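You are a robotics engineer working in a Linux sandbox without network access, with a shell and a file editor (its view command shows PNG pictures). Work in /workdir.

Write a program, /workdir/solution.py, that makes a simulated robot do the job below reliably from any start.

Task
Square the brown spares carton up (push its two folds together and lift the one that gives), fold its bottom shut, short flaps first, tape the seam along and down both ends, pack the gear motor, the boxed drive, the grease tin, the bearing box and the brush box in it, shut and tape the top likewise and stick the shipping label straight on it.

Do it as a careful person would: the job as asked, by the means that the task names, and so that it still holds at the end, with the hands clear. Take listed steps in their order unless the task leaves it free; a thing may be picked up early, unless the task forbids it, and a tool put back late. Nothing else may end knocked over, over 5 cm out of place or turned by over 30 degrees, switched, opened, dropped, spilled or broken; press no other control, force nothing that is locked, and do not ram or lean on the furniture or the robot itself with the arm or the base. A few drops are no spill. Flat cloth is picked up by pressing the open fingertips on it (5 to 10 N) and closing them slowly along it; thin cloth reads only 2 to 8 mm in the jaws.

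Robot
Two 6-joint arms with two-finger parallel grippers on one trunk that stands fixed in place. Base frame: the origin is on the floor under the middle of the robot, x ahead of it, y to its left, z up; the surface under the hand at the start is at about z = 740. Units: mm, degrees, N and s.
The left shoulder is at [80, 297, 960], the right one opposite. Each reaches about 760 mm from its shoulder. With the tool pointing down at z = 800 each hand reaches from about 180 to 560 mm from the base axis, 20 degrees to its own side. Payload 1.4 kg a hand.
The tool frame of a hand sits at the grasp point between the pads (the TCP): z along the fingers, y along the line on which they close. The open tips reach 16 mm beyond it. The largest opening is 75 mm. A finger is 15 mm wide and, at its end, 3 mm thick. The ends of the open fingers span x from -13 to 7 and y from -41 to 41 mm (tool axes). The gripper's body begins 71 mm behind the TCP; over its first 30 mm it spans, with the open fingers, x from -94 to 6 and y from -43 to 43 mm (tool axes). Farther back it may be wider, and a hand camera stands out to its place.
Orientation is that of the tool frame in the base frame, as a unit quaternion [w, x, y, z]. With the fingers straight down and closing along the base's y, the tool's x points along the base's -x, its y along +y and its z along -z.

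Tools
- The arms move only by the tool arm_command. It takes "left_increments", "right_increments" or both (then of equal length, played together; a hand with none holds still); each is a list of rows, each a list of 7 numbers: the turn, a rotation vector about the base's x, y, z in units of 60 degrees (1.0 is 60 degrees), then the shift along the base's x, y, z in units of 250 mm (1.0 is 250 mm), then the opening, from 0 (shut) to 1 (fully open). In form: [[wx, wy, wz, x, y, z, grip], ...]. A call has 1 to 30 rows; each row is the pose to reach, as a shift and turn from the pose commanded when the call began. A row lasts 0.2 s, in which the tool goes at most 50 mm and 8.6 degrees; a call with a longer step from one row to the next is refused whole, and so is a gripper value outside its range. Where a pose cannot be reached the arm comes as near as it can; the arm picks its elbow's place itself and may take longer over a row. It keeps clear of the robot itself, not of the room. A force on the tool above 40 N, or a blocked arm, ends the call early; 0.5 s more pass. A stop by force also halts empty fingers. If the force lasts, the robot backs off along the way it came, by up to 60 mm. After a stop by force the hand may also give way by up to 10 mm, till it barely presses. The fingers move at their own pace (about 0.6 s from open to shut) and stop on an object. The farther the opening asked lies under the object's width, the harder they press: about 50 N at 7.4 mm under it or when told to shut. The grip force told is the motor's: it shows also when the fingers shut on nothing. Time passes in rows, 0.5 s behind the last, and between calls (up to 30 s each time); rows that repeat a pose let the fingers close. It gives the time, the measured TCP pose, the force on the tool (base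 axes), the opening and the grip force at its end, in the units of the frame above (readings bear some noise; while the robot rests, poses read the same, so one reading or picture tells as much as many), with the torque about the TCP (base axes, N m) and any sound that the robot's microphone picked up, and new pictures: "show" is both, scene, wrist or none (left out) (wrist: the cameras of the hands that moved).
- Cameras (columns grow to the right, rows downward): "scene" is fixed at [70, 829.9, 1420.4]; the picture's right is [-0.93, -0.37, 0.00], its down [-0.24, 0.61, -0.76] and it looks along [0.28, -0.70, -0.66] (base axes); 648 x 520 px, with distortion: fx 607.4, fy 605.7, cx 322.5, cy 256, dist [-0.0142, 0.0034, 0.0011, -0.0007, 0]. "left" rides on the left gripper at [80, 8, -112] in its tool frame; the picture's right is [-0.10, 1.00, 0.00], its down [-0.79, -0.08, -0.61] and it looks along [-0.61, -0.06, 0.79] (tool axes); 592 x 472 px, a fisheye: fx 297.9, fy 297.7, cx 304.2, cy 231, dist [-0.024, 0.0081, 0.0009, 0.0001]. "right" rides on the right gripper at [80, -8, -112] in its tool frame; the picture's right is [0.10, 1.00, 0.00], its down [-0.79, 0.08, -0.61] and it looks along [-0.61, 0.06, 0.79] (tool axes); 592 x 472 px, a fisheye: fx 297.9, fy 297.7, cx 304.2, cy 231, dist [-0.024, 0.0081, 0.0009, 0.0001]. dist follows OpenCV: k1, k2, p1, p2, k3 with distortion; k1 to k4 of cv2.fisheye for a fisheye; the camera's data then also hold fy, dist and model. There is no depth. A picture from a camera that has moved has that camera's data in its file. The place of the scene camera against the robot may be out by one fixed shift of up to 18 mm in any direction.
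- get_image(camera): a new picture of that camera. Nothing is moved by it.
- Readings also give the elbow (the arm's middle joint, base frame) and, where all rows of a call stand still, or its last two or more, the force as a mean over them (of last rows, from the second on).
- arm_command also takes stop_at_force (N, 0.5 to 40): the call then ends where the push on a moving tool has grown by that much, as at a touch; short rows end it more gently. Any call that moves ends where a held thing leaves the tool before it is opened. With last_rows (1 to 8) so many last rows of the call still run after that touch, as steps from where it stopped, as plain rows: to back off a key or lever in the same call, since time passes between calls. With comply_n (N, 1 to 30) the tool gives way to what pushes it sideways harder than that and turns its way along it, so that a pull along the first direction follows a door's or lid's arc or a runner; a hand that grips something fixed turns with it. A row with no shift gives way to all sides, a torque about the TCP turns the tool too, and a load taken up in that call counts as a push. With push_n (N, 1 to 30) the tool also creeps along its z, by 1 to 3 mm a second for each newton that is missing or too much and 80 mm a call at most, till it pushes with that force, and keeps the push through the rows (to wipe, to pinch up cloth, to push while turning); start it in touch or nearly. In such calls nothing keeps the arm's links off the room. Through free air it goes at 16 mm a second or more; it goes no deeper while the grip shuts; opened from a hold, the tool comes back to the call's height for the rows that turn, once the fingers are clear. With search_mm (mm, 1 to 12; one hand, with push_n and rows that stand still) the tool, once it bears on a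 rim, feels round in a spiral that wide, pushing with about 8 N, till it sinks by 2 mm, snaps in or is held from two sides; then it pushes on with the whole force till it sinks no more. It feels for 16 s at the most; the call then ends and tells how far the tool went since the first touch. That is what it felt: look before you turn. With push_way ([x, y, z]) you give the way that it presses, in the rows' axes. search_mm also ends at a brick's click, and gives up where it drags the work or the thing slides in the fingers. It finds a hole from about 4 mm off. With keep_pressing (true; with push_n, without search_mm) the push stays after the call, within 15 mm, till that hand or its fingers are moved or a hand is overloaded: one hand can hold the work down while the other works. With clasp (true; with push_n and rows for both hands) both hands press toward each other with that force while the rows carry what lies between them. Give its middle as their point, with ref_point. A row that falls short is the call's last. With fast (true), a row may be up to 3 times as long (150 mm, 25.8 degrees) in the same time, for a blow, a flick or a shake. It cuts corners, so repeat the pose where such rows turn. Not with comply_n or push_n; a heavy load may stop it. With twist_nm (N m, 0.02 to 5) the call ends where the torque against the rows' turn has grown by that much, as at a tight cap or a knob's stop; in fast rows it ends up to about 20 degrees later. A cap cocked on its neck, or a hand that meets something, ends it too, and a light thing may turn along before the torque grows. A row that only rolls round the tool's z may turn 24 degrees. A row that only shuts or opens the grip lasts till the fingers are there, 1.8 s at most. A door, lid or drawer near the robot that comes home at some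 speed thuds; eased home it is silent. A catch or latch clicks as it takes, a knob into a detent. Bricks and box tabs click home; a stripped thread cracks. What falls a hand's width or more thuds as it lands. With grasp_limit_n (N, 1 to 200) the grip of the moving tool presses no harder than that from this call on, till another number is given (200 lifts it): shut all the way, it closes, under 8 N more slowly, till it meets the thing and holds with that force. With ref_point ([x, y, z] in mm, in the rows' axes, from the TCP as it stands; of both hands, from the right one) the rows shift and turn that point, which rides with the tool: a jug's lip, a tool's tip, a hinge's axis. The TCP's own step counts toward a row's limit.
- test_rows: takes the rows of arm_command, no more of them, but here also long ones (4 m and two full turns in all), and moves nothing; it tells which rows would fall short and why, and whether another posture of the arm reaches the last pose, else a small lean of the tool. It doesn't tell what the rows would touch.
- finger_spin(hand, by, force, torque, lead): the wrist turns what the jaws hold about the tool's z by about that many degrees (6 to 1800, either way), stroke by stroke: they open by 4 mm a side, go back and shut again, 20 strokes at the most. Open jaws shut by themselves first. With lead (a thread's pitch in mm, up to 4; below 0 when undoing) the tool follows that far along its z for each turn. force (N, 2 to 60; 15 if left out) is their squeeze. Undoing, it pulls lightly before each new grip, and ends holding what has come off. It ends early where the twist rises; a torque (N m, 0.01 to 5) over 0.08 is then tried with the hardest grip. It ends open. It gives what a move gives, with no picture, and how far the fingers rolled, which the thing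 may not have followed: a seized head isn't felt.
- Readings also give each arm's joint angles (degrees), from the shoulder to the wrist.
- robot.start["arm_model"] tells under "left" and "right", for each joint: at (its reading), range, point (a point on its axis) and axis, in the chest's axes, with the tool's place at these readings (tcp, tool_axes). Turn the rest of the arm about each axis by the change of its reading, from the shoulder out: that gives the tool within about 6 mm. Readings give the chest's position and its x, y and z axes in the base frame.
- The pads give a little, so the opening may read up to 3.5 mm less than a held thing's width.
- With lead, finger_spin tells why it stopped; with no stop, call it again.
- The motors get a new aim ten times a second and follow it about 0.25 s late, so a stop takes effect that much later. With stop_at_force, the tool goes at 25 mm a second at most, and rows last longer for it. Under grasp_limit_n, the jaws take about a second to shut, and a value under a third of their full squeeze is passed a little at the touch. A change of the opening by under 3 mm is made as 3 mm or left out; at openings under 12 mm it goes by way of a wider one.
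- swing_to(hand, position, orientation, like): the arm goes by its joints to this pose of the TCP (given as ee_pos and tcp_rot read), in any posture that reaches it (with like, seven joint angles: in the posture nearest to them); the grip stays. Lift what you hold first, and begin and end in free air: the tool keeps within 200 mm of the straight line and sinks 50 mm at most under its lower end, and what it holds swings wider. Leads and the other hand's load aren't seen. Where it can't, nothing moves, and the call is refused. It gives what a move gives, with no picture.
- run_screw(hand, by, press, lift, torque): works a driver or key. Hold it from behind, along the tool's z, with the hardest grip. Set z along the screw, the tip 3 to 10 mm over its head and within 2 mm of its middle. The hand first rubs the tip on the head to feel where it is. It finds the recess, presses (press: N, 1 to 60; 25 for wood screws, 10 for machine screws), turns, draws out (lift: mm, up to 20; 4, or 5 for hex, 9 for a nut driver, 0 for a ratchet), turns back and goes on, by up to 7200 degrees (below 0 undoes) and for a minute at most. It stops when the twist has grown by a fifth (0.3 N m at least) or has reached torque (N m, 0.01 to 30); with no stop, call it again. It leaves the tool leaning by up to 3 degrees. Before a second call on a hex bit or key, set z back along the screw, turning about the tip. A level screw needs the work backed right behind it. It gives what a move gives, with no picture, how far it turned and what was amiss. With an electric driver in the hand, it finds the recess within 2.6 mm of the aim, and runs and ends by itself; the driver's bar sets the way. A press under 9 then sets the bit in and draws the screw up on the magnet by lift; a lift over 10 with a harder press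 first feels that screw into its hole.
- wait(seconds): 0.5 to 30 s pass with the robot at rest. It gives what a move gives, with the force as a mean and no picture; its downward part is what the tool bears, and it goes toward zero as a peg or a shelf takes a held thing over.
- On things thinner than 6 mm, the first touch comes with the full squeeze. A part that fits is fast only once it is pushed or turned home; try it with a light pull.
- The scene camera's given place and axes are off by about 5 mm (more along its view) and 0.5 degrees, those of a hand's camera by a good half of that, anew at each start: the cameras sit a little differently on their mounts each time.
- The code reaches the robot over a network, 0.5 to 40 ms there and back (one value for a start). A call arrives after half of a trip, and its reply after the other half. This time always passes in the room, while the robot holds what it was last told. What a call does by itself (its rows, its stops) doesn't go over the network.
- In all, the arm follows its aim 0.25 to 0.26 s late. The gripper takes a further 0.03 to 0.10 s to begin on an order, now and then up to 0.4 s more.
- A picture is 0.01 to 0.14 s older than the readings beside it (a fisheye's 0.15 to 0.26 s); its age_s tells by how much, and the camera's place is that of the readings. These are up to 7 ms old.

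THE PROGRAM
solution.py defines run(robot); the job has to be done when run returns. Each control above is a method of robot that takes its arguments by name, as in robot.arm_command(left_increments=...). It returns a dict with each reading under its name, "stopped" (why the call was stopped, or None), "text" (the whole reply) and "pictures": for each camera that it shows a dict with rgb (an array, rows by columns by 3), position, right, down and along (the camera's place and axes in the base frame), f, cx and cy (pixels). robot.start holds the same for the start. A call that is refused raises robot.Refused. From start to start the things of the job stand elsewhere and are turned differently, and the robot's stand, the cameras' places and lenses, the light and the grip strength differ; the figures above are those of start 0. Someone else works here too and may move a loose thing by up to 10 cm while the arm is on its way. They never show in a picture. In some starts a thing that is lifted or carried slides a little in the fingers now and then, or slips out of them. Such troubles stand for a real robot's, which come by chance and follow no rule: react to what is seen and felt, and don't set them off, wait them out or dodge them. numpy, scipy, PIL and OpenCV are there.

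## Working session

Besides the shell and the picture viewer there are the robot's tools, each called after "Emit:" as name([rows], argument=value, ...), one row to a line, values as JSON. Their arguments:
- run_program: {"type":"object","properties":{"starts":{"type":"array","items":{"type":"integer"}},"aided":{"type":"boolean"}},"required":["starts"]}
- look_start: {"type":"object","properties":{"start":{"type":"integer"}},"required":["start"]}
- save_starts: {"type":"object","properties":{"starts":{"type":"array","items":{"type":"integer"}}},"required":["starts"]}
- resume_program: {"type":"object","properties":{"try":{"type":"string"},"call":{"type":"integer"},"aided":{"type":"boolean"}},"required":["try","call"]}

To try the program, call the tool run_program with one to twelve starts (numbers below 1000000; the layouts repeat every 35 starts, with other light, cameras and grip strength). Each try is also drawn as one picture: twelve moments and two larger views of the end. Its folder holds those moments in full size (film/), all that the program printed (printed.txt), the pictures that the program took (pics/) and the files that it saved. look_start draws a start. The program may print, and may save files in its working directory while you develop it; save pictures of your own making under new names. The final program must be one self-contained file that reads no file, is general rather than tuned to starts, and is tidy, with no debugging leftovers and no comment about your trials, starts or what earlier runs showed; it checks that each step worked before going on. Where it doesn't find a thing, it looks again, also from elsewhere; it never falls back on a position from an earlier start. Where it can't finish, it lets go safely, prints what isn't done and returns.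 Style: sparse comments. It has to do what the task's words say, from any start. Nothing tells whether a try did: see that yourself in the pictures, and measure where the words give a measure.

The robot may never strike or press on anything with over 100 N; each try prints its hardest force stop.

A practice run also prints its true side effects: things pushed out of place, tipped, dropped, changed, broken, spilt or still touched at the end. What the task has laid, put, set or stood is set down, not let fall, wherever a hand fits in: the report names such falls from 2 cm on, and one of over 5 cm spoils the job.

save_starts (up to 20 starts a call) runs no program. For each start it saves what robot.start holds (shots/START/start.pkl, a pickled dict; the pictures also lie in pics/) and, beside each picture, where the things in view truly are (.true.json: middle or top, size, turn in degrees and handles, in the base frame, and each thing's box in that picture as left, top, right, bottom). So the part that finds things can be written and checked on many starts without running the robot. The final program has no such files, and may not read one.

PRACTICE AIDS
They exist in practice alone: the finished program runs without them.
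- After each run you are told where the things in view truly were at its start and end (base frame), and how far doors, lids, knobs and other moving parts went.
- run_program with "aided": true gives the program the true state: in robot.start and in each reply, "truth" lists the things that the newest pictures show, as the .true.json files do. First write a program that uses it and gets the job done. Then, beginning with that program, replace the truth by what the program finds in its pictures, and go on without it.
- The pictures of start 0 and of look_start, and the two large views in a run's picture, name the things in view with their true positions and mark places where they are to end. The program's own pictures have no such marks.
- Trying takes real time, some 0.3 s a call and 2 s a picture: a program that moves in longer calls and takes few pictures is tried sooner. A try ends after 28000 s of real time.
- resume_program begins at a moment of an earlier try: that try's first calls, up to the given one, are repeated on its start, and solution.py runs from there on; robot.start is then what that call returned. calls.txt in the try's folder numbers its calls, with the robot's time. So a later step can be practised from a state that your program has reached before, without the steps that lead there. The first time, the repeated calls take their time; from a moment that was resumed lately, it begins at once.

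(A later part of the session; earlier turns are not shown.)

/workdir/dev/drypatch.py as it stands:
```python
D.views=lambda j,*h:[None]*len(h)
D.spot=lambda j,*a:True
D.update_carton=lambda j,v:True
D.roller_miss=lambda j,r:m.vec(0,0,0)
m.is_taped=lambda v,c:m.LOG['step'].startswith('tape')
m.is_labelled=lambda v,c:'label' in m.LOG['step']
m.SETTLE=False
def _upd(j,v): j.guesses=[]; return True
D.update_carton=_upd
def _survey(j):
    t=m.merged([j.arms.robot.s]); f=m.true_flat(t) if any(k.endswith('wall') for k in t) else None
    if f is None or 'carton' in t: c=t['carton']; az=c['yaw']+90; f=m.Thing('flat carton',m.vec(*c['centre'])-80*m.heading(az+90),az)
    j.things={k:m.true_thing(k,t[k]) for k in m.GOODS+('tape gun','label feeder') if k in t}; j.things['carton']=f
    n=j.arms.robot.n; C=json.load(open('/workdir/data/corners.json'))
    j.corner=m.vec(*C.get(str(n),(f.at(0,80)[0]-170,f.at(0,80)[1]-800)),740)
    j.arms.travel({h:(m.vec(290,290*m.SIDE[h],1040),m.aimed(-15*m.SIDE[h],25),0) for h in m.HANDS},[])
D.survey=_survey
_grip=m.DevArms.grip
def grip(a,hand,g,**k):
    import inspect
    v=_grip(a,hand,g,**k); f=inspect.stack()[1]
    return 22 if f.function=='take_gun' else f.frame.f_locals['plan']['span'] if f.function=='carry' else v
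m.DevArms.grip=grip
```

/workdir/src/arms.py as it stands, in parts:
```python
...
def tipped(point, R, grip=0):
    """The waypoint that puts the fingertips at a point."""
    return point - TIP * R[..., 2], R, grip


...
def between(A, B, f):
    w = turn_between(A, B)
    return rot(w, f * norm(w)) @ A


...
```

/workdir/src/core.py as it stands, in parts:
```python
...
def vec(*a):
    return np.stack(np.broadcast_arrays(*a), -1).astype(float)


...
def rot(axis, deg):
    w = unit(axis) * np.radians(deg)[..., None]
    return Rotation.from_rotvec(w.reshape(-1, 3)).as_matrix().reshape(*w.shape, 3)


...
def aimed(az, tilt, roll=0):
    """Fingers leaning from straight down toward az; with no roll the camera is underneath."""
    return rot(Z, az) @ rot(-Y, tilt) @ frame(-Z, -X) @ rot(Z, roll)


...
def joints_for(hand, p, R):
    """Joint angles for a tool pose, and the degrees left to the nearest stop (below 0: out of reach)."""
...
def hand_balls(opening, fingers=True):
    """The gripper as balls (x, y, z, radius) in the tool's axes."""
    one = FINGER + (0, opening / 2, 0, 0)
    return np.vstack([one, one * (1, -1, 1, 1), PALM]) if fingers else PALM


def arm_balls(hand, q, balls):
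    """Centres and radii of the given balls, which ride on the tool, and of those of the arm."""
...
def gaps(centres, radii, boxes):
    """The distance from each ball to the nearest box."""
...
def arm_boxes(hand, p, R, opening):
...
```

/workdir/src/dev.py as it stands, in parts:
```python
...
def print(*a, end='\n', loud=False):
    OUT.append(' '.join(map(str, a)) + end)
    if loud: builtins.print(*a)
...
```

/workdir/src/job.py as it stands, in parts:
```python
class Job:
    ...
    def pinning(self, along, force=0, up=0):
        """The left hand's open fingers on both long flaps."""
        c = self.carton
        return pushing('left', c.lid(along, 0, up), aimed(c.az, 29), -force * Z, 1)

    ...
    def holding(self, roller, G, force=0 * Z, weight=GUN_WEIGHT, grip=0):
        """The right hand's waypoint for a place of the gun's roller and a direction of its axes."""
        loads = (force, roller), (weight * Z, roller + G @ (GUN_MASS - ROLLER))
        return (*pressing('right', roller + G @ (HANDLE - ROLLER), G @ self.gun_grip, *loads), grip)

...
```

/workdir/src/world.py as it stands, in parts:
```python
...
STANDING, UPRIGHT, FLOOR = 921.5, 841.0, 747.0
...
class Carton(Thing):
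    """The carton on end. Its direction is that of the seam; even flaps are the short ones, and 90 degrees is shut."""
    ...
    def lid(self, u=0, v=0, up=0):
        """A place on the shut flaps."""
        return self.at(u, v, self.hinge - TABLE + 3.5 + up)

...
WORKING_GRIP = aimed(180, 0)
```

```bash
cd /workdir/runs; sed -n '/\[22\]/,$p' 103_start1/log.txt | cut -c1-230 | head -150
```

```text
[22] fold the long top flaps t=682
  fork [13.2 15.  -0.5] 12.6
  ~ over c[411. -16. 792.] az-33 tip180 lean-0 w[90.0] bb=90 bt=88 fb=90 ft=84 lt=89 rb=89 rt=89 l[42. -1. 36.] r[18. 24. 24.]
  settle [-0.1  0.1];    fit carton 0.94;  seen moved [5. 2.] -2 cart(1,8,1) sh0 [88. 47. 86. 47.] | c[411. -16. 792.] az-33 tip180 lean0 w[90.0] bb=90 bt=47 fb=90 ft=46 lt=86 rb=89 rt=86
[23] tape the top t=709
  settle [-0.1 -0.1];  spot moved [ 2. -3.] 0 tape(6,1,1)
  ~ gripped gun in hand: centre [-4.2  2.5  1.6] handle [-4.5  2.8  1.5] 21.8 53.7
  ~ held c[411. -16. 792.] az-33 tip180 lean0 w[90.0] bb=90 bt=90 ft=90 lt=90 rb=89 rt=90 l[ 64. -60.  56.] r[ -9.   2. -17.]
    roller 0.82;  aim [ 0.  1. -1.] true [-2.7  0.1 -2. ]
  [160 -40   0] [157.2  -0.4 -41. ] [ 1.  0. -1.]
  [131.5 -40.    0.   -6. ] [126.4  -5.8 -45.4] [ 1.  0. -1.]
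  [131.5 -40.    0.   -8. ] [127.   -5.1 -45.2] [ 0.8  5.1 -1. ]
  ~ wall c[410. -16. 792.] az-33 tip180 lean0 w[90.0] bt=90 ft=90 lt=90 rt=90 l[ 64. -59.  56.] r[ 42. -35.   2.]
  [102  13   8   0   7] [96.2 -1.8 11.7] [ 0.8  5.1 -1. ]
  ~ top c[410. -15. 792.] az-33 tip180 lean-0 w[90.0] bt=90 ft=90 lt=90 rt=90 l[ 63. -60.  55.] r[ 3.  1. 25.]
    roller 0.91;  aim [ 0.  1. -4.] true [ 3.7  0.2 -1.5]
  [20 13 12  0  7] [29.6  0.6 14.7] [-0.5  5.2 -2. ]
  [-85  13  48   0   7] [-78.1  -1.6  16.3] [-0.5  5.2 -2. ]
  ~ pinned c[403. -11. 792.] az-33 tip180 lean0 w[90.0] bt=90 ft=90 lt=90 rt=90 l[ 68. -56.  81.] r[ 7. -0. 25.]
  [-120   13   48    0    6] [-112.5   -4.6   13.6] [ 1.7  2.7 -2. ]
  [-158  -18   48] [-159.8    0.8  -19.3] [ 1.7  2.7 -2. ]
  [-131.5  -18.    48.     5. ] [-134.3   -1.   -17.9] [ 1.7  2.7 -2. ]
  [-131.5  -47.    48.     6. ] [-131.1    5.4  -37.7] [ 3.8  4.6 -2. ]
  [-131.5  -43.    26.     6. ] [-134.6    7.6  -38. ] [ 3.8  4.6 -2. ]
  ~ cut c[403. -11. 792.] az-33 tip180 lean0 w[90.0] bt=90 ft=90 lt=90 rt=90 l[ 68. -56.  80.] r[-30.  22. -19.]
  [-160   45   40] [-161.9   -2.5   39.8] [ 3.8  4.6 -2. ]
  settle [ 0.6 -0.3];  spot moved [-1. -2.] 0 tape(5,1,1)
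  settle [-0.   0.2];    fit carton 0.85;  seen moved [-9.  5.] 0 cart(-1,8,1) sh1 [83. 98. 89. 63.] | c[403. -11. 792.] az-33 tip180 lean0 w[90.0] bt=90 ft=90 lt=90 rt=90
  settle [ 0.  -0.3];  spot moved [-1. -0.] 0 tape(5,1,1)
  ~ gripped gun in hand: centre [-4.2  0.8  1.4] handle [-4.   2.   1.8] 21.8 54.2
  ~ held c[403. -11. 792.] az-33 tip180 lean0 w[90.0] bt=90 ft=90 lt=90 rt=90 l[ 55. -54.  53.] r[ -8.   1. -18.]
    roller 0.83;  aim [ 0.  4. -2.] true [-2.4 -0.3 -1.2]
  [160 -40   0] [156.9  -0.  -42. ] [ 1.9  0.  -4. ]
  [131.5 -40.    0.   -6. ] [127.3  -5.5 -45. ] [ 1.9  0.  -4. ]
  [131.5 -40.    0.   -8. ] [127.6  -4.1 -45. ] [ 1.8  4.2 -4.1]
  ~ wall c[403. -11. 792.] az-33 tip180 lean0 w[90.0] bt=90 ft=90 lt=90 rt=90 l[ 55. -54.  53.] r[ 43. -34.   3.]
  [102  13   8   0   7] [98.3 -2.  10.5] [ 1.8  4.2 -4.1]
  ~ top c[403. -11. 792.] az-33 tip180 lean0 w[90.0] bt=90 ft=90 lt=90 rt=90 l[ 55. -54.  53.] r[ 4. -0. 24.]
    roller 0.53;  aim [ 0.  1. 20.] true [-4.7 -1.6 -1.2]
  [20 13 12  0  7] [29.2  0.5 14.4] [-0.6  4.5 -5. ]
  [-85  13  48   0   7] [-78.8  -2.8  15.7] [-0.6  4.5 -5. ]
  ~ pinned c[403. -10. 792.] az-33 tip180 lean-0 w[90.0] bt=90 ft=90 lt=90 rt=90 l[ 68. -56.  78.] r[ 6. -1. 23.]
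  [-120   13   48    0    6] [-111.8   -3.7   13.2] [ 1.1  2.5 -5. ]
  [-158  -18   48] [-161.5    0.1  -19.2] [ 1.1  2.5 -5. ]
  [-131.5  -18.    48.     5. ] [-126.2   -8.   -19. ] [ 1.1  2.5 -5. ]
  [-131.5  -47.    48.     6. ] [-130.2    2.1  -38.2] [-2.9 -0.9 -4.9]
  [-131.5  -43.    26.     6. ] [-132.5    7.5  -35.8] [-2.9 -0.9 -4.9]
  ~ cut c[403. -10. 792.] az-33 tip180 lean-0 w[89.9] bt=90 ft=90 lt=90 rt=90 l[ 68. -56.  77.] r[-30.  21. -17.]
  [-160   45   40] [-162.9   -1.5   41.3] [-2.9 -0.9 -4.9]
  settle [ 0.3 -0.5];  spot moved [-1. -3.] 0 tape(4,1,1)
  settle [ 0.1 -0.3];    fit carton 0.85;  seen moved [-1.  0.] 0 cart(-1,8,1) sh1 [83. 98. 89. 63.] | c[403. -10. 792.] az-33 tip180 lean-0 w[89.9] bt=90 ft=90 lt=90 rt=90
  settle [ 0.1 -0.4];  spot moved [-0.  1.] 0 tape(4,2,2)
  ~ gripped gun in hand: centre [-4.2  0.3  1.9] handle [-5.5  2.5  1.7] 21.8 54.3
  ~ held c[403. -10. 792.] az-33 tip180 lean-0 w[89.9] bt=90 ft=90 lt=90 rt=90 l[ 55. -54.  53.] r[ -9.   1. -17.]
    roller 0.82;  aim [ 0.  6. -1.] true [-6.3  2.3  0.7]
  [160 -40   0] [156.7  -1.8 -40.1] [ 0.9 -0.  -6. ]
  [131.5 -40.    0.   -6. ] [127.5  -4.6 -45.4] [ 0.9 -0.  -6. ]
  [131.5 -40.    0.   -8. ] [127.3  -3.5 -45.2] [ 0.8  4.  -6. ]
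  ~ wall c[403. -10. 792.] az-33 tip180 lean-0 w[89.9] bt=90 ft=90 lt=90 rt=90 l[ 55. -54.  53.] r[ 43. -33.   3.]
  [102  13   8   0   7] [96.2 -1.6 10.5] [ 0.8  4.  -6. ]
  ~ top c[403. -10. 792.] az-33 tip180 lean-0 w[89.9] bt=90 ft=90 lt=90 rt=90 l[ 55. -54.  53.] r[ 4.  2. 24.]
    roller 0.54;  aim [ 0.  0. 21.] true [-1.9 -4.  -1.7]
  [20 13 12  0  7] [29.   1.1 15. ] [-1.7  4.3 -6. ]
  [-85  13  48   0   7] [-78.7  -2.6  15.5] [-1.7  4.3 -6. ]
  ~ pinned c[402. -10. 792.] az-33 tip180 lean0 w[89.9] bt=90 ft=90 lt=90 rt=90 l[ 68. -54.  77.] r[ 6.  0. 22.]
  [-120   13   48    0    6] [-112.9   -5.    13.2] [-0.1  2.4 -6. ]
  [-158  -18   48] [-161.2    0.6  -20.4] [-0.1  2.4 -6. ]
  [-131.5  -18.    48.     5. ] [-126.8   -4.7  -17.9] [-0.1  2.4 -6. ]
  [-131.5  -47.    48.     6. ] [-129.9    3.7  -36.8] [-3.7 -0.6 -5.9]
  [-131.5  -43.    26.     6. ] [-132.4    7.8  -35.5] [-3.7 -0.6 -5.9]
  ~ cut c[402. -10. 792.] az-33 tip180 lean0 w[89.9] bt=90 ft=90 lt=90 rt=90 l[ 68. -55.  77.] r[-29.  21. -16.]
  [-160   45   40] [-163.6   -2.    40.7] [-3.7 -0.6 -5.9]
  settle [ 0.4 -0.5];  spot moved [ 4. -3.] 1 tape(5,1,2)
  settle [ 0. -0.];    fit carton 0.85;  seen moved [-1.  0.] 0 cart(-1,8,1) sh1 [83. 98. 89. 63.] | c[402. -10. 792.] az-33 tip180 lean0 w[89.9] bt=90 ft=90 lt=90 rt=90
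  settle [ 0.1 -0.3];  spot moved [-1. -1.] 0 tape(4,1,2)
  ~ gripped gun in hand: centre [-2.7  0.2  1.7] handle [-3.1  2.1  1.3] 21.8 54.8
  ~ held c[402. -10. 792.] az-33 tip180 lean0 w[89.9] bt=90 ft=90 lt=90 rt=90 l[ 57. -52.  53.] r[ -7.   1. -18.]
    roller 0.82;  aim [ 0.  6. -2.] true [-5.1  0.9 -0. ]
  [160 -40   0] [156.6  -1.3 -40.5] [ 1.9  0.  -6. ]
  [131.5 -40.    0.   -6. ] [127.   -2.6 -45.2] [ 1.9  0.  -6. ]
  [131.5 -40.    0.   -8. ] [127.8  -2.6 -45.7] [ 1.8  4.5 -6. ]
  ~ wall c[402. -10. 792.] az-33 tip180 lean0 w[89.9] bt=90 ft=90 lt=90 rt=90 l[ 56. -53.  53.] r[ 42. -33.   2.]
  [102  13   8   0   7] [97.6 -0.2 15. ] [ 1.8  4.5 -6. ]
  ~ top c[402. -10. 792.] az-33 tip180 lean0 w[89.9] bt=90 ft=90 lt=90 rt=90 l[ 56. -53.  53.] r[ 4.  1. 28.]
    roller 0.54;  aim [ 0.  2. -3.] true [ 1.7 -2.1 -0.9]
  [20 13 12  0  7] [27.1  1.3 13.9] [ 3.8  4.3 -8. ]
  [-85  13  48   0   7] [-76.4  -3.6  15.3] [ 3.8  4.3 -8. ]
  ~ pinned c[398.  -7. 792.] az-33 tip180 lean0 w[89.9] bt=90 ft=90 lt=90 rt=90 l[ 67. -55.  78.] r[ 6. -1. 21.]
  [-120   13   48    0    6] [-111.3   -4.4   12.5] [ 5.3  2.5 -8.1]
  [-158  -18   48] [-161.1    0.9  -20.3] [ 5.3  2.5 -8.1]
  [-131.5  -18.    48.     5. ] [-129.3   -4.6  -19.4] [ 5.3  2.5 -8.1]
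  [-131.5  -47.    48.     6. ] [-130.8    2.1  -38.8] [ 3.7  1.1 -8. ]
  [-131.5  -43.    26.     6. ] [-133.6    5.6  -38.8] [ 3.7  1.1 -8. ]
  ~ cut c[398.  -7. 792.] az-33 tip180 lean0 w[89.9] bt=90 ft=90 lt=90 rt=90 l[ 66. -56.  77.] r[-29.  20. -18.]
  [-160   45   40] [-162.2   -2.7   40.4] [ 3.7  1.1 -8. ]
  settle [ 0.7 -0.3];  spot moved [ 5. -0.] 0 tape(5,2,1)
  settle [-0.  -0.1];    fit carton 0.85;  seen moved [-4.  3.] 0 cart(-2,8,1) sh2 [83. 98. 89. 63.] | c[398.  -7. 792.] az-33 tip180 lean0 w[89.9] bt=90 ft=90 lt=90 rt=90
  settle [ 0.1 -0.2];  spot moved [-1. -1.] 0 tape(4,1,1)
  ~ gripped gun in hand: centre [-4.3  0.3  1.3] handle [-4.4  1.3  1.4] 21.8 53.7
  ~ held c[398.  -7. 792.] az-33 tip180 lean0 w[89.9] bt=90 ft=90 lt=90 rt=90 l[ 55. -54.  52.] r[ -8.   0. -19.]
    roller 0.81;  aim [0. 8. 0.] true [-3.   0.3  0.5]
  [160 -40   0] [157.   -1.2 -39.6] [-0.1 -0.1 -8. ]
  [131.5 -40.    0.   -6. ] [127.3  -5.  -45.8] [-0.1 -0.1 -8. ]
  [131.5 -40.    0.   -8. ] [127.2  -4.  -45.3] [-0.2  4.1 -8. ]
  ~ wall c[398.  -7. 792.] az-33 tip180 lean0 w[89.9] bt=90 ft=90 lt=90 rt=90 l[ 55. -54.  52.] r[ 42. -33.   3.]
  [102  13   8   0   7] [96.5 -0.8 11.2] [-0.2  4.1 -8. ]
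  ~ top c[398.  -7. 792.] az-33 tip180 lean0 w[89.9] bt=90 ft=90 lt=90 rt=90 l[ 55. -54.  52.] r[ 4.  2. 24.]
    roller 0.54;  aim [ 0. -2. 22.] true [ 1.1 -6.4 -1. ]
  [20 13 12  0  7] [29.6  0.4 13.9] [-2.1  4.4 -6. ]
  [-85  13  48   0   7] [-77.9  -2.8  15.4] [-2.1  4.4 -6. ]
  ~ pinned c[394.  -4. 792.] az-33 tip180 lean0 w[89.9] bt=90 ft=90 lt=90 rt=90 l[ 66. -55.  75.] r[ 5. -1. 21.]
  [-120   13   48    0    6] [-111.1   -5.3   13. ] [-0.5  2.6 -6. ]
  [-158  -18   48] [-160.1    0.4  -17.9] [-0.5  2.6 -6. ]
  [-131.5  -18.    48.     5. ] [-129.2   -4.9  -18.4] [-0.5  2.6 -6. ]
  [-131.5  -47.    48.     6. ] [-130.6    2.2  -37.5] [-2.2  1.1 -6. ]
  [-131.5  -43.    26.     6. ] [-133.6    6.2  -37.1] [-2.2  1.1 -6. ]
  ~ cut c[394.  -4. 792.] az-33 tip180 lean0 w[89.9] bt=90 ft=90 lt=90 rt=90 l[ 67. -55.  76.] r[-30.  21. -16.]
  [-160   45   40] [-160.6   -3.    39.3] [-2.2  1.1 -6. ]
  settle [ 0.6 -0.2];  spot moved [ 6. -3.] 1 tape(3,4,2)
  settle [-0.  -0.1];    fit carton 0.83;  seen moved [-4.  3.] 0 cart(-2,7,1) sh2 [83. 89. 89. 63.] | c[394.  -4. 792.] az-33 tip180 lean0 w[89.9] bt=90 ft=90 lt=90 rt=90
  settle [-0.6 -1. ];  spot moved [ 1. -2.] 0 tape(3,2,2)
  ~ gripped gun in hand: centre [-4.8 -0.3  1.1] handle [-5.2  2.1  1.2] 21.8 54.1
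  ~ held c[394.  -4. 792.] az-33 tip180 lean0 w[89.9] bt=90 ft=90 lt=90 rt=90 l[ 55. -53.  51.] r[ -7.   2. -19.]
    roller 0.83;  aim [ 0. 10.  2.] true [-6.1 -0.1  1.5]
  [160 -40   0] [156.8  -1.5 -41.2] [ -2.1  -0.1 -10. ]
  [131.5 -40.    0.   -6. ] [126.3  -4.8 -45.9] [ -2.1  -0.1 -10. ]
  [131.5 -40.    0.   -8. ] [126.9  -3.8 -45. ] [ -2.3   5.1 -10. ]
  ~ wall c[394.  -4. 792.] az-33 tip180 lean0 w[89.9] bt=90 ft=90 lt=90 rt=90 l[ 55. -53.  51.] r[ 42. -33.   3.]
  [102  13   8   0   7] [97.2 -1.8 12.9] [ -2.3   5.1 -10. ]
  ~ top c[394.  -4. 792.] az-33 tip180 lean0 w[89.9] bt=90 ft=90 lt=90 rt=90 l[ 55. -53.  51.] r[ 4.  1. 26.]
    roller 0.52;  aim [ 0. -1. 20.] true [-0.6 -8.2 -1.4]
  [20 13 12  0  7] [29.5  1.7 14.5] [-2.3  5.1 -9. ]
  [-85  13  48   0   7] [-77.9  -3.   15.4] [-2.3  5.1 -9. ]
  ~ pinned c[390.  -1. 792.] az-33 tip180 lean-0 w[89.9] bt=90 ft=90 lt=90 rt=90 l[ 66. -55.  74.] r[ 6. -1. 21.]
  [-120   13   48    0    6] [-110.    -4.4   13.5] [-0.7  3.2 -9. ]
  [-158  -18   48] [-161.1    1.2  -18.8] [-0.7  3.2 -9. ]
  [-131.5  -18.    48.     5. ] [-128.1   -4.3  -17.8] [-0.7  3.2 -9. ]
  [-131.5  -47.    48.     6. ] [-130.7    2.2  -36.4] [-3.3  1.  -8.9]
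  [-131.5  -43.    26.     6. ] [-133.5    6.   -37.8] [-3.3  1.  -8.9]
  ~ cut c[390.  -1. 792.] az-33 tip180 lean-0 w[89.9] bt=90 ft=90 lt=90 rt=90 l[ 66. -55.  75.] r[-29.  21. -15.]
  [-160   45   40] [-162.9   -2.4   40.1] [-3.3  1.  -8.9]
  settle [ 0.1 -0.8];  spot moved [ 0. -2.] 0 tape(5,1,1)
  settle [0.5 1.2];    fit carton 0.86;  seen moved [-5.  2.] 0 cart(-3,7,1) sh2 [86. 98. 86. 95.] | c[390.  -1. 792.] az-33 tip180 lean-0 w[89.9] bt=90 ft=90 lt=90 rt=90
[24] stick the label on t=1343
  label [48.  1.] 18.5
  settle [-0.1 -1.3];  spot moved [-5. 13.] 1 labe(-18,22,2)
  settle [-0.   0.1];  spot moved [ 1. -1.] 0 labe(-17,21,1)
    fit carton 0.85;  seen moved [-2.  2.] 0 cart(-5,9,1) sh-0 [90. 90. 90. 94.] | c[390.  -1. 792.] az-33 tip180 lean-0 w[89.9] bt=90 ft=90 lt=90 rt=90
    label [ 27.1  29.3 191. ] -0.5818929062764155 [887.0, 974.0]
  settle [ 0.1 -0.2];    fit carton 0.86;  seen moved [2. 0.] 0 cart(-3,9,1) sh0 [98. 95. 84. 92.] | c[390.  -1. 792.] az-33 tip180 lean0 w[89.9] bt=90 ft=90 lt=90 rt=90
```

```bash
cd /workdir/runs; for s in 7 13; do echo == $s; grep -n -B6 -A2 'AGAIN' 103_start$s/log.txt | cut -c1-260 | head -40; done; sed -n 1450,1456p 103_start7/solution.py; grep -n "out of reach" 103_start7/calls.txt | head -3
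```

```text
== 7
48-  ~ wall c[412.  11. 871.] az-22 tip0 lean-0 w[90.0] bb=90 fb=90 lb=90 rb=90 l[ 46. -41.  60.] r[ 44. -25.  -3.]
49-  [102  13   8   0   7] [98.4 -0.2 10.9] [-1.3  7.5 -3. ]
50-  ~ top c[412.  11. 871.] az-22 tip0 lean-0 w[90.0] bb=90 fb=90 lb=90 rb=90 l[ 46. -41.  60.] r[ 3.  0. 23.]
51-    roller 0.92;  aim [ 0. -3. -4.] true [14.7  2.4 -3.6]
52-  [20 13 12  0  7] [29.4 -0.3 15.7] [-3.4  7.7  0. ]
53-   >> 265 left hand out of reach, approached as far as the arm can: ro 6: the arm would meet the other arm; short by 12.0 mm and 2.0 degrees)
54:AGAIN t=265 tape the bottom the left hand fell short ['tape:1454', 'move:349']
55-  settle [ 0.6 -0.7];  spot moved [ 3. -1.] 1 tape(-19,-11,-1)
56-  settle [0.6 0.1];    fit carton 0.90;  seen moved [-13.  10.] 0 cart(-4,-4,-1) sh-0 [89. 92. 84. 92.] | c[407.  13. 871.] az-22 tip0 lean-0 w[90.0] bb=90 fb=90 lb=90 rb=90
--
65-  ~ wall c[406.  13. 871.] az-22 tip0 lean0 w[90.0] bb=90 fb=90 lb=90 rb=90 l[ 47. -42.  54.] r[ 46. -28.  -0.]
66-  [102  13   8   0   7] [97.4 -0.7  9.8] [-0.4  7.9 -7. ]
67-  ~ top c[406.  13. 871.] az-22 tip0 lean0 w[90.0] bb=90 fb=90 lb=90 rb=90 l[ 47. -42.  54.] r[ 0.  2. 22.]
68-    roller 0.90;  aim [  0.   0. -17.] true [ 7.8  4.6 -2.6]
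69-  [20 13 12  0  7] [26.7 -0.6 15.2] [-3.7  8.3 -6.9]
70-   >> 353 left hand out of reach, approached as far as the arm can: ro  7: the arm would meet the other arm; short by 7.0 mm and 1.0 degrees)
71:AGAIN t=353 tape the bottom the left hand fell short ['tape:1454', 'move:349']
72-  settle [ 0.3 -1.1];  spot moved [ 2. -1.] 1 tape(-20,-11,-1)
73-  settle [-0.1 -0.1];    fit carton 0.88;  seen moved [-13.   7.] 0 cart(-4,-4,-1) sh-0 [89. 92. 87. 92.] | c[393.  19. 871.] az-21 tip0 lean-0 w[90.0] bb=90 fb=90 lb=90 rb=90
--
82-  ~ wall c[391.  20. 871.] az-22 tip0 lean0 w[90.0] bb=90 fb=90 lb=90 rb=90 l[ 45. -42.  54.] r[ 47. -27.  -2.]
83-  [102  13   8   0   7] [95.4 -1.6 10.7] [-1.4  7.7 -6. ]
84-  ~ top c[391.  20. 871.] az-22 tip0 lean0 w[90.0] bb=90 fb=90 lb=90 rb=90 l[ 45. -42.  54.] r[-0.  1. 23.]
85-    roller 0.90;  aim [  0.   0. -17.] true [11.8  7.8 -3.2]
86-  [20 13 12  0  7] [27.9  0.7 15.5] [-3.6  7.9 -6. ]
87-   >> 441 left hand out of reach, approached as far as the arm can: ro 7: the arm would meet the other arm; short by 11.0 mm and 2.0 degrees)
88:AGAIN t=441 tape the bottom the left hand fell short ['tape:1454', 'move:349']
89-  settle [ 0.6 -0.6];  spot moved [ 2. -1.] 1 tape(-20,-12,-2)
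90-  settle [-0.1 -0.4];    fit carton 0.88;  seen moved [-14.   6.] 0 cart(-3,-4,-1) sh-0 [90. 93. 84. 92.] | c[379.  25. 871.] az-21 tip0 lean0 w[90.0] bb=90 fb=90 lb=90 rb=90
--
99-  ~ wall c[373.  28. 871.] az-21 tip0 lean0 w[90.0] bb=90 fb=90 lb=90 rb=90 l[ 42. -41.  52.] r[ 44. -24.  -1.]
100-  [102  13   8   0   7] [97.4  0.2 11.1] [-0.4  7.5 -7. ]
101-  ~ top c[373.  28. 871.] az-21 tip0 lean0 w[90.0] bb=90 fb=90 lb=90 rb=90 l[ 42. -41.  52.] r[ 1.  2. 23.]
102-    roller 0.74;  aim [  0.  -1. -25.] true [16.1  4.5 -3.4]
103-  [20 13 12  0  7] [26.8  0.2 15.9] [-2.3  7.8 -6. ]
104-   >> 530 left hand out of reach, approached as far as the arm can: ro  6: the arm would meet the other arm; short by 7.0 mm and 1.0 degrees)
105:AGAIN t=530 tape the bottom the left hand fell short ['tape:1454', 'move:349']
106-  settle [-0.2 -1.1];  spot moved [ 2. -0.] 1 tape(-21,-12,-1)
107-  settle [ 0.4 -0.5];    fit carton 0.89;  seen moved [-18.   9.] 0 cart(-3,-3,-2) sh0 [89. 93. 85. 91.] | c[360.  32. 871.] az-21 tip0 lean-0 w[90.0] bb=90 fb=90 lb=90 rb=90
--
== 13
51-  ~ wall c[404.  -5. 871.] az-24 tip0 lean-0 w[88.5] bb=90 fb=87 lb=90 rb=90 l[ 51. -50.  63.] r[ 47. -29.  -1.]
52-  [102  13   8   0   7] [96.1 -0.5  7.3] [ 6.   1.2 -0.1]
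53-  ~ top c[405.  -2. 871.] az-24 tip0 lean-0 w[88.5] bb=90 fb=90 lb=90 rb=90 l[ 52. -47.  62.] r[ 2.  1. 19.]
54-    roller 0.65;  aim [ 0. -6. -1.] true [11.3 -1.8 -3. ]
55-  [20 13 12  0  7] [31.2  1.4 15.1] [0.3 1.8 6. ]
56-   >> 292 left hand out of reach, approached as far as the arm can: ro  5: the arm would meet the other arm; short by 7.0 mm and 1.0 degrees)
57:AGAIN t=292 tape the bottom the left hand fell short ['tape:1454', 'move:349']
58-  settle [ 0.1 -0.8];  spot moved [0. 1.] 1 tape(-29,-5,-1)
59-  settle [ 1.1 -0.2];    fit carton 0.87;  seen moved [-14.  13.] 0 cart(-2,-4,-1) sh-0 [83. 93. 88. 90.] | c[391.   4. 871.] az-24 tip0 lean-0 w[88.5] bb=90 fb=90 lb=90 rb=90
        arms.move({'left': [self.pinning(-85, 14)], 'right': [at(60, 13, 10, 0, 7)]}, speed=35)
        correct(self.roller_miss(roller()) * Y)
        go((20, 13, 12, 0, 7))
        (held, R), lean, pin = arms.pose('left'), aimed(c.az - 45, 45), c.lid(25, 35)
        arms.move({'left': [(held + 25 * Z, R, 1)]}, speed=60)
        arms.move({'left': [(held + 35 * Z + 150 * A[:, 1], R, 0), tipped(c.lid(40, 150, 40), lean)]})
        go((-40, 13, 35, 0, 7), (-85, 13, 48, 0, 7))
```

```bash
cd /workdir; ls runs/103_start7/pics | sed -n 1,80p | tr '\n' ' '; echo; grep -n '' runs/103_start7/calls.txt | sed -n '150,200p' | cut -c1-150; cat dev/sh.py dev/vt.py dev/dry.py dev/dryall.sh
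```

```text
000_left.json 000_left.png 000_right.json 000_right.png 000_scene.json 000_scene.png 002_left.json 002_left.png 003_right.json 003_right.png 005_left.json 005_left.png 006_right.json 006_right.png 008_left.json 008_left.png 009_right.json 009_right.png 012_left.json 012_left.png 014_left.json 014_left.png 015_right.json 015_right.png 021_left.json 021_left.png 023_left.json 023_left.png 024_right.json 024_right.png 027_left.json 027_left.png 029_left.json 029_left.png 030_right.json 030_right.png 043_scene.json 043_scene.png 047_scene.json 047_scene.png 053_left.json 053_left.png 055_left.json 055_left.png 056_right.json 056_right.png 070_left.json 070_left.png 072_left.json 072_left.png 073_right.json 073_right.png 089_scene.json 089_scene.png 092_left.json 092_left.png 094_left.json 094_left.png 095_right.json 095_right.png 108_left.json 108_left.png 110_left.json 110_left.png 111_right.json 111_right.png 113_right.json 113_right.png 115_right.json 115_right.png 120_right.json 120_right.png 128_right.json 128_right.png 130_right.json 130_right.png 138_scene.json 138_scene.png 140_scene.json 140_scene.png 
150:150 223.1 s arm_command
151:151 223.9 s arm_command
152:152 225.6 s arm_command
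153:153 225.6 s get_image
154:154 227.6 s arm_command
155:155 230.6 s arm_command
156:156 231.8 s arm_command
157:157 232.7 s arm_command
158:158 233.8 s arm_command
159:159 234.9 s arm_command
160:160 237.2 s arm_command
161:161 237.2 s get_image
162:162 243.8 s arm_command
163:163 243.9 s get_image
164:164 245.9 s arm_command
165:165 248.7 s arm_command
166:166 250.4 s arm_command
167:167 250.4 s get_image
168:168 257.0 s arm_command
169:169 258.9 s arm_command
170:170 258.9 s get_image
171:171 261.2 s arm_command
172:172 261.2 s get_image
173:173 263.3 s arm_command
174:174 265.1 s arm_command
175:175 266.3 s arm_command
176:176 268.8 s arm_command
177:177 270.1 s arm_command
178:178 272.7 s arm_command
179:179 278.9 s arm_command
180:180 280.2 s arm_command
181:181 281.7 s arm_command
182:182 283.1 s arm_command
183:183 284.4 s arm_command
184:184 284.4 s get_image
185:185 285.5 s wait
186:186 285.5 s get_image
187:187 289.3 s arm_command
188:188 289.3 s get_image
189:189 290.4 s wait
190:190 290.4 s get_image
191:191 290.5 s get_image
192:192 299.1 s arm_command
193:193 299.1 s get_image
194:194 300.2 s wait
195:195 300.2 s get_image
196:196 300.3 s get_image
197:197 303.8 s arm_command
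198:198 303.8 s get_image
199:199 304.8 s wait
200:200 304.9 s get_image
#!/usr/bin/env python3
# sh.py COLS SCALE RUN[:i:j] ... : hand pictures from the logs
import sys,glob,pickle,cv2,numpy as np
ims=[]
for a in sys.argv[3:]:
    r,*ij=a.split(':')
    for d in sorted(glob.glob('/workdir/runs/%s*'%r if '_' not in r else '/workdir/runs/'+r)):
        L=list(enumerate(pickle.load(open(d+'/log.pkl','rb'))['shots']))
        if len(ij)==1: L=[l for l in L if l[1]['tag']==ij[0]]
        elif ij: L=L[slice(*[int(x) if x else None for x in ij])]
        for k,s in L:
            im=cv2.resize(cv2.imdecode(s['rgb'],1)[::-1,::-1,::-1],None,fx=float(sys.argv[2]),fy=float(sys.argv[2]),interpolation=cv2.INTER_AREA if float(sys.argv[2])<1 else cv2.INTER_CUBIC)
            cv2.putText(im,'%s %d %s %s'%(d.split('/')[-1].replace('start',''),k,s['hand'][0],s['tag']),(4,14),0,.45,(0,255,255),1); ims.append(im)
c=int(sys.argv[1])
while len(ims)%c: ims.append(ims[0]*0)
cv2.imwrite('/tmp/m.png',np.vstack([np.hstack(ims[i:i+c]) for i in range(0,len(ims),c)]))
import os; os.environ['OMP_NUM_THREADS']=os.environ['OPENBLAS_NUM_THREADS']='1'
import glob,pickle,time,sys
for f in ('core','arms','world','eyes','job','dev'): exec(open('/workdir/src/%s.py'%f).read())
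cv2.setNumThreads(1)
def view(s,cal=None):
    s=dict(s,rgb=cv2.imdecode(s['rgb'],1))
    if 'calibration' not in s or cal:
        cal=cal or Calibration(); h=s['hand']
        if 'calibration' in s:
            old=Calibration(); old.__dict__.update(s['calibration']); i=HANDS.index(h)
            rd={k:(*old.command(k,*v[:2],0)[:2],v[2]) for k,v in s['poses'].items()}; p,R=s['poses'][h][:2]
            s=dict(s,poses=rd,position=rd[h][0]+rd[h][1]@(R.T@(s['position']-p)-old.offsets[i,6:]))
        s=cal.placed(s,h,s['poses'][h][:2]); s['poses']={k:(*cal.true(k,*v[:2]),v[2]) for k,v in s['poses'].items()}
    else:
        c=Calibration(); c.__dict__.update(s['calibration']); s['calibration']=c
    return View(s)
def shots(run,tag=None):
    return [s for d in sorted(glob.glob('/workdir/runs/%s'%run+('' if '_' in run else '*')+'/log.pkl')) for s in pickle.load(open(d,'rb'))['shots'] if tag in (None,s['tag'])]
def belief(s):
    b=unpack(pickle.loads(s['belief']))
    for t in b['things'].values():
        if isinstance(t,Carton) and not hasattr(t,'shear'): t.shear=0.
    return b
def draw(fits,k=1,crop=None):
    ims={}
    for f in fits:
        P=marked(f.thing.outline(),f.marks)
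        for v,e,(seen,n,w,like) in zip(f.views,f.errors,f.edges(1)):
            im=ims.setdefault(id(v),cv2.resize(np.uint8(v.shot['rgb'][...,::-1]*(.6+.4*v.free[...,None])),None,fx=k,fy=k,interpolation=cv2.INTER_CUBIC if k>=1 else cv2.INTER_AREA))
            for p,l in zip(v.project(P[seen],e),like.max(1)): cv2.circle(im,tuple(np.int32(((p+.5)*k-.5)*8)),8,(255,255,0) if l>.45 else (0,0,255),-1,8,3)
    return [np.ascontiguousarray(im[::-1,::-1]) for im in ims.values()]
def sheet(ims,c,name='/tmp/m.png'):
    ims=list(ims)
    while len(ims)%c: ims.append(ims[0]*0)
    cv2.imwrite(name,np.vstack([np.hstack(ims[i:i+c]) for i in range(0,len(ims),c)]))
print=builtins.print
# dry run with an ideal robot; the carton is where the program believes it. dry.py START...
import os; os.environ['OMP_NUM_THREADS']=os.environ['OPENBLAS_NUM_THREADS']='1'
import sys,pickle,json,glob,time,numpy as np,importlib.util
from scipy.spatial.transform import Rotation as Rot
import types; m=types.ModuleType('sol'); sys.modules['sol']=m; exec(compile(open('/workdir/solution.py').read().replace('*tips())) > 14','*tips())) > -999'),'/workdir/solution.py','exec'),m.__dict__)
def truth(n):
    o={}
    for f in glob.glob('/workdir/shots/%d/pics/*.true.json'%n):
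        for t in json.load(open(f))['things']: o[t['name']]=t
    f='/workdir/data/survey%d.pkl'%n
    if os.path.exists(f):
        for s in pickle.load(open(f,'rb')):
            for t in s['truth']: o[t['name']]=t
    if 'label feeder' not in o:
        l=o['shipping label']; o['label feeder']=dict(l,name='label feeder',centre=list(np.array(l['centre'])+26*m.heading(l['yaw']+90)))
    if 'brown spares carton' not in o:
        l=o['brown spares carton inside top']; o['brown spares carton']=dict(l,name='brown spares carton',centre=list(np.array(l['centre'])+45*m.heading(l['yaw']+90)))
    if 'red tape gun' not in o:
        c=o['brown spares carton']; print('gun guessed'); o['red tape gun']=dict(name='red tape gun',centre=[c['centre'][0]+60,c['centre'][1]-390,0],yaw=10)
    return list(o.values())
class R:
    Refused=RuntimeError
    def __init__(s,n):
        s.start=pickle.load(open('/workdir/shots/%d/start.pkl'%n,'rb')); s.s=dict(s.start); s.s.update(text='',stopped=None,truth=truth(n)); s.low={}; s.n=n
        s.s['pictures']={k:dict(rgb=np.zeros((4,4,3),'u1')) for k in ('scene','left','right')}
    def arm_command(s,**k):
        for h in('left','right'):
            r=k.get(h+'_increments')
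            if r:
                A=np.vstack([np.zeros(7),r]); assert len(r)<=30
                assert np.linalg.norm(np.diff(A[:,3:6],axis=0),axis=1).max()*250<=50
                q=s.s[h+'_tcp_rot']; Q=Rot.from_rotvec(np.radians(60)*A[:,:3])*Rot.from_quat([*q[1:],q[0]]); P=np.array(s.s[h+'_ee_pos'])+250*A[:,3:6]
                assert np.degrees((Q[1:]*Q[:-1].inv()).magnitude()).max()<=8.6
                J,room=m.joints_for(h,P,Q.as_matrix()); i=room.argmin(); key=(m.LOG['step'],h)
                if room[i]<2 and room[i]<s.low.get(key,(99,))[0]: s.low[key]=(round(room[i]),P[i].round(),J[i].round())
                Q=Q[-1].as_quat(); s.s[h+'_tcp_rot']=[Q[3],*Q[:3]]; s.s[h+'_ee_pos']=list(P[-1]); s.s[h+'_opening']=max(75*r[-1][6],getattr(s,'held',2.7)); n=len(A)
        s.s['time_s']+=n*.2+.3
        return dict(s.s)
    def get_image(s,camera): return dict(s.s)
    def wait(s,seconds): s.s['time_s']+=seconds; return dict(s.s)
D=m.Dev; m.print=lambda *a,loud=False,**k: print(*a,**k)
m.WATCH=False; m.RESUME=''
if os.path.exists('/workdir/dev/drypatch.py'): exec(open('/workdir/dev/drypatch.py').read())
os.chdir('/tmp')
for n in map(int,sys.argv[1:]):
    print('== start',n); t=time.time(); r=R(n); m.LOG.update(shots=[],marks=[]); m.run(r)
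    for k,v in r.low.items(): print('  !! REACH',k,*v)
    print('  sim %.0f s, cpu %.0f s'%(r.s['time_s'],time.time()-t))
#!/bin/bash
# dryall.sh [starts]: dry runs on two cores into /tmp/dry/N.txt
mkdir -p /tmp/dry; cd /workdir
echo ${@:-$(seq 0 34)} | tr ' ' '\n' | xargs -P2 -I{} sh -c 'python3 dev/dry.py {} > /tmp/dry/{}.txt 2>&1'
```

```bash
cd /workdir; python3 - <<'E'
import cv2,numpy as np
a=[cv2.imread('runs/103_start7/pics/%s_scene.png'%k) for k in ('161','167')]
a=[cv2.resize(x[20:380,100:560],None,fx=1.7,fy=1.7,interpolation=cv2.INTER_CUBIC) for x in a]
cv2.imwrite('/tmp/m.png',np.hstack(a))
E
cat dev/drypatch.py
```

```text
D.views=lambda j,*h:[None]*len(h)
D.spot=lambda j,*a:True
D.update_carton=lambda j,v:True
D.roller_miss=lambda j,r:m.vec(0,0,0)
m.is_taped=lambda v,c:m.LOG['step'].startswith('tape')
m.is_labelled=lambda v,c:'label' in m.LOG['step']
m.SETTLE=False
def _upd(j,v): j.guesses=[]; return True
D.update_carton=_upd
def _survey(j):
    t=m.merged([j.arms.robot.s]); f=m.true_flat(t) if any(k.endswith('wall') for k in t) else None
    if f is None or 'carton' in t: c=t['carton']; az=c['yaw']+90; f=m.Thing('flat carton',m.vec(*c['centre'])-80*m.heading(az+90),az)
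    j.things={k:m.true_thing(k,t[k]) for k in m.GOODS+('tape gun','label feeder') if k in t}; j.things['carton']=f
    n=j.arms.robot.n; C=json.load(open('/workdir/data/corners.json'))
    j.corner=m.vec(*C.get(str(n),(f.at(0,80)[0]-170,f.at(0,80)[1]-800)),740)
    j.arms.travel({h:(m.vec(290,290*m.SIDE[h],1040),m.aimed(-15*m.SIDE[h],25),0) for h in m.HANDS},[])
D.survey=_survey
_grip=m.DevArms.grip
def grip(a,hand,g,**k):
    import inspect
    v=_grip(a,hand,g,**k); f=inspect.stack()[1]
    return 22 if f.function=='take_gun' else f.frame.f_locals['plan']['span'] if f.function=='carry' else v
m.DevArms.grip=grip[ WARN:0@0.007] global loadsave.cpp:275 findDecoder imread_('runs/103_start7/pics/161_scene.png'): can't open/read file: check file path/integrity
[ WARN:0@0.007] global loadsave.cpp:275 findDecoder imread_('runs/103_start7/pics/167_scene.png'): can't open/read file: check file path/integrity
Traceback (most recent call last):
  File "<stdin>", line 3, in <module>
TypeError: 'NoneType' object is not subscriptable
```

View /tmp/m.png

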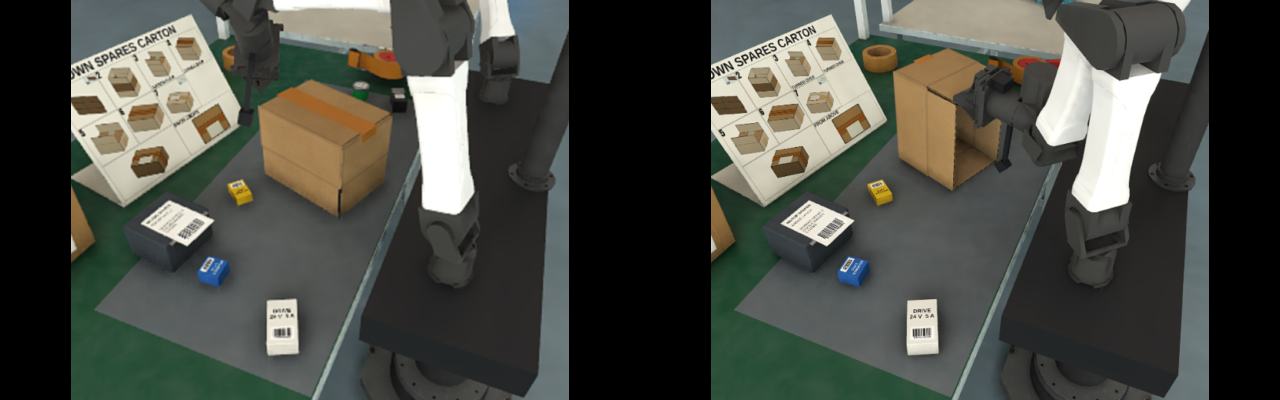

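```bash
cd /workdir; ls runs/103_start7/pics | grep scene.png | tr '\n' ' '; python3 - <<'E'
import cv2,numpy as np,glob
f=sorted(glob.glob('runs/103_start7/pics/*_scene.png')); print(f[7:10])
a=[cv2.imread(k) for k in f[7:9]]
a=[cv2.resize(x[0:360,100:560],None,fx=1.5,fy=1.5,interpolation=cv2.INTER_CUBIC) for x in a]
cv2.imwrite('/tmp/m.png',np.hstack(a))
E
```

```text
000_scene.png 043_scene.png 047_scene.png 089_scene.png 138_scene.png 140_scene.png 143_scene.png 163_scene.png 187_scene.png 194_scene.png 197_scene.png 243_scene.png 249_scene.png 252_scene.png 298_scene.png 304_scene.png 307_scene.png 351_scene.png 357_scene.png 360_scene.png 405_scene.png 411_scene.png 414_scene.png ['runs/103_start7/pics/163_scene.png', 'runs/103_start7/pics/187_scene.png', 'runs/103_start7/pics/194_scene.png']
```

View /tmp/m.png

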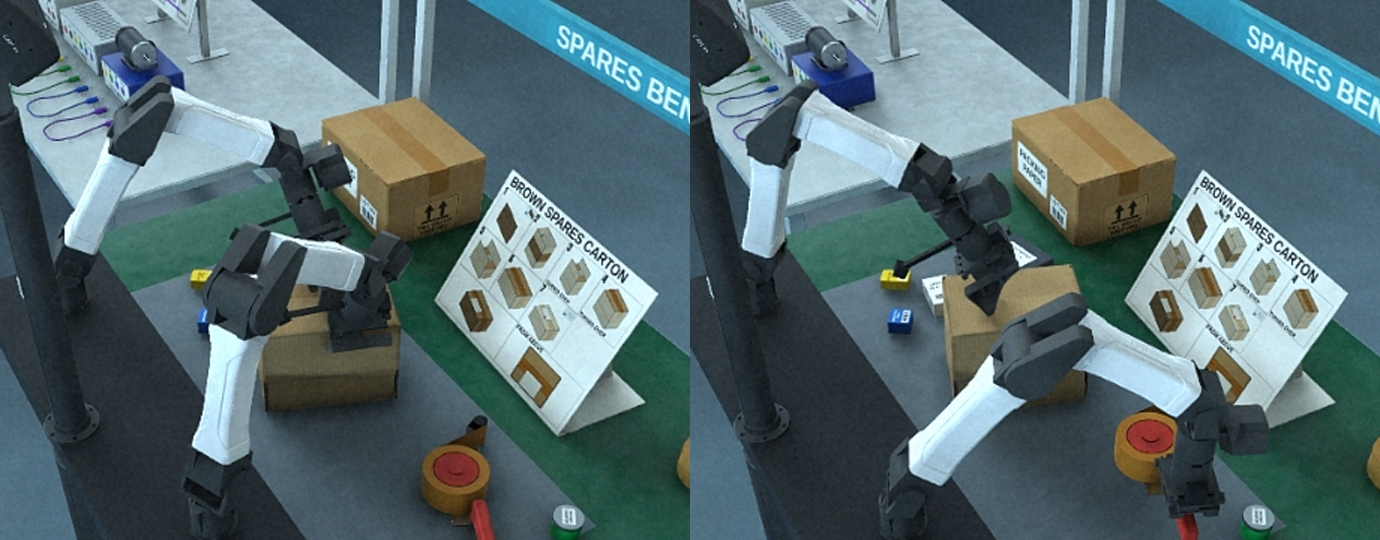

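```bash
cd /workdir; grep -n "out of reach" runs/103_start7/printed.txt | head -2; cat > /tmp/t1.py <<'E'
exec(open('/workdir/dev/vt.py').read())
class J(Job):
    def __init__(s): s.gun_grip=WORKING_GRIP
j=J()
def test(cx,cy,az,hinge):
    c=Carton((cx,cy),az,hinge,(90,)*4); j.things={'carton':c}; A=rot(Z,az)
    def at(along, up, tilt, push=0, press=0):
        G = A @ rot(-Y, tilt) @ np.column_stack([-Z, X, -Y])
        return j.holding(c.lid(along, 0, up), G, A @ vec(push, 0, -press))
    def clear(L,Rr):
        q,room=joints_for('left',*L[:2]); cen,rad=arm_balls('left',q,hand_balls(75*L[2]))
        bx=arm_boxes('right',Rr[0],Rr[1],22); g=np.array([gaps(cen,rad,[b]) for b in bx]); i,k=np.unravel_index(g.argmin(),g.shape)
        return round(g.min()),'box',i,'ball',k,len(rad),round(float(room))
    Rr=at(20,13,12,0,7); held,R,_=j.pinning(-85)
    print('right',Rr[0],joints_for('right',*Rr[:2]))
    print('pin',clear(j.pinning(-85,14),Rr)); print('up',clear((held+25*Z,R,1),Rr))
    for f in np.linspace(0,1,8): print(f.round(2),clear((held+25*Z+f*(10*Z+150*A[:,1]),R,1-f),Rr), joints_for('left',held+25*Z+f*(10*Z+150*A[:,1]),R)[0])
    a=(held+35*Z+150*A[:,1],R,0); b=tipped(c.lid(40,150,40),aimed(az-45,45))
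    for f in np.linspace(0,1,6): print(f.round(2),clear((a[0]+f*(b[0]-a[0]),between(a[1],b[1],f),0),Rr))
test(412,11,-22,STANDING)
E
python3 /tmp/t1.py
```

```text
right [ 424.    13.9 1107.5] (array([ 29.1,   0. , 115.9, -20.3,  51.1, -12. ]), np.float64(45.93338552520598))
pin (25, 'box', np.int64(2), 'ball', np.int64(59), 71, 44)
up (12, 'box', np.int64(2), 'ball', np.int64(59), 71, 40)
0.0 (12, 'box', np.int64(2), 'ball', np.int64(59), 71, 40) [ 46.4   5.4 104.3  43.5 101.6  21.7]
0.14 (11, 'box', np.int64(2), 'ball', np.int64(59), 71, 41) [ 42.9   3.5 106.1  43.  100.   18.5]
0.29 (21, 'box', np.int64(2), 'ball', np.int64(59), 71, 42) [ 39.3   1.8 107.6  42.7  98.3  15.2]
0.43 (40, 'box', np.int64(2), 'ball', np.int64(59), 71, 42) [ 35.5   0.4 108.7  42.5  96.5  11.8]
0.57 (49, 'box', np.int64(0), 'ball', np.int64(30), 71, 43) [ 31.5  -0.6 109.5  42.4  94.6   8.4]
0.71 (62, 'box', np.int64(0), 'ball', np.int64(30), 71, 43) [ 27.5  -1.3 109.9  42.5  92.7   4.8]
0.86 (78, 'box', np.int64(0), 'ball', np.int64(30), 71, 43) [ 23.4  -1.6 109.9  42.7  90.7   1.3]
1.0 (96, 'box', np.int64(0), 'ball', np.int64(30), 71, 43) [ 19.3  -1.6 109.5  43.1  88.7  -2.3]
0.0 (96, 'box', np.int64(0), 'ball', np.int64(30), 71, 43)
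0.2 (89, 'box', np.int64(0), 'ball', np.int64(30), 71, 41)
0.4 (86, 'box', np.int64(0), 'ball', np.int64(30), 71, 40)
0.6 (86, 'box', np.int64(0), 'ball', np.int64(30), 71, 37)
0.8 (91, 'box', np.int64(0), 'ball', np.int64(30), 71, 34)
1.0 (97, 'box', np.int64(3), 'ball', np.int64(30), 71, 29)
```

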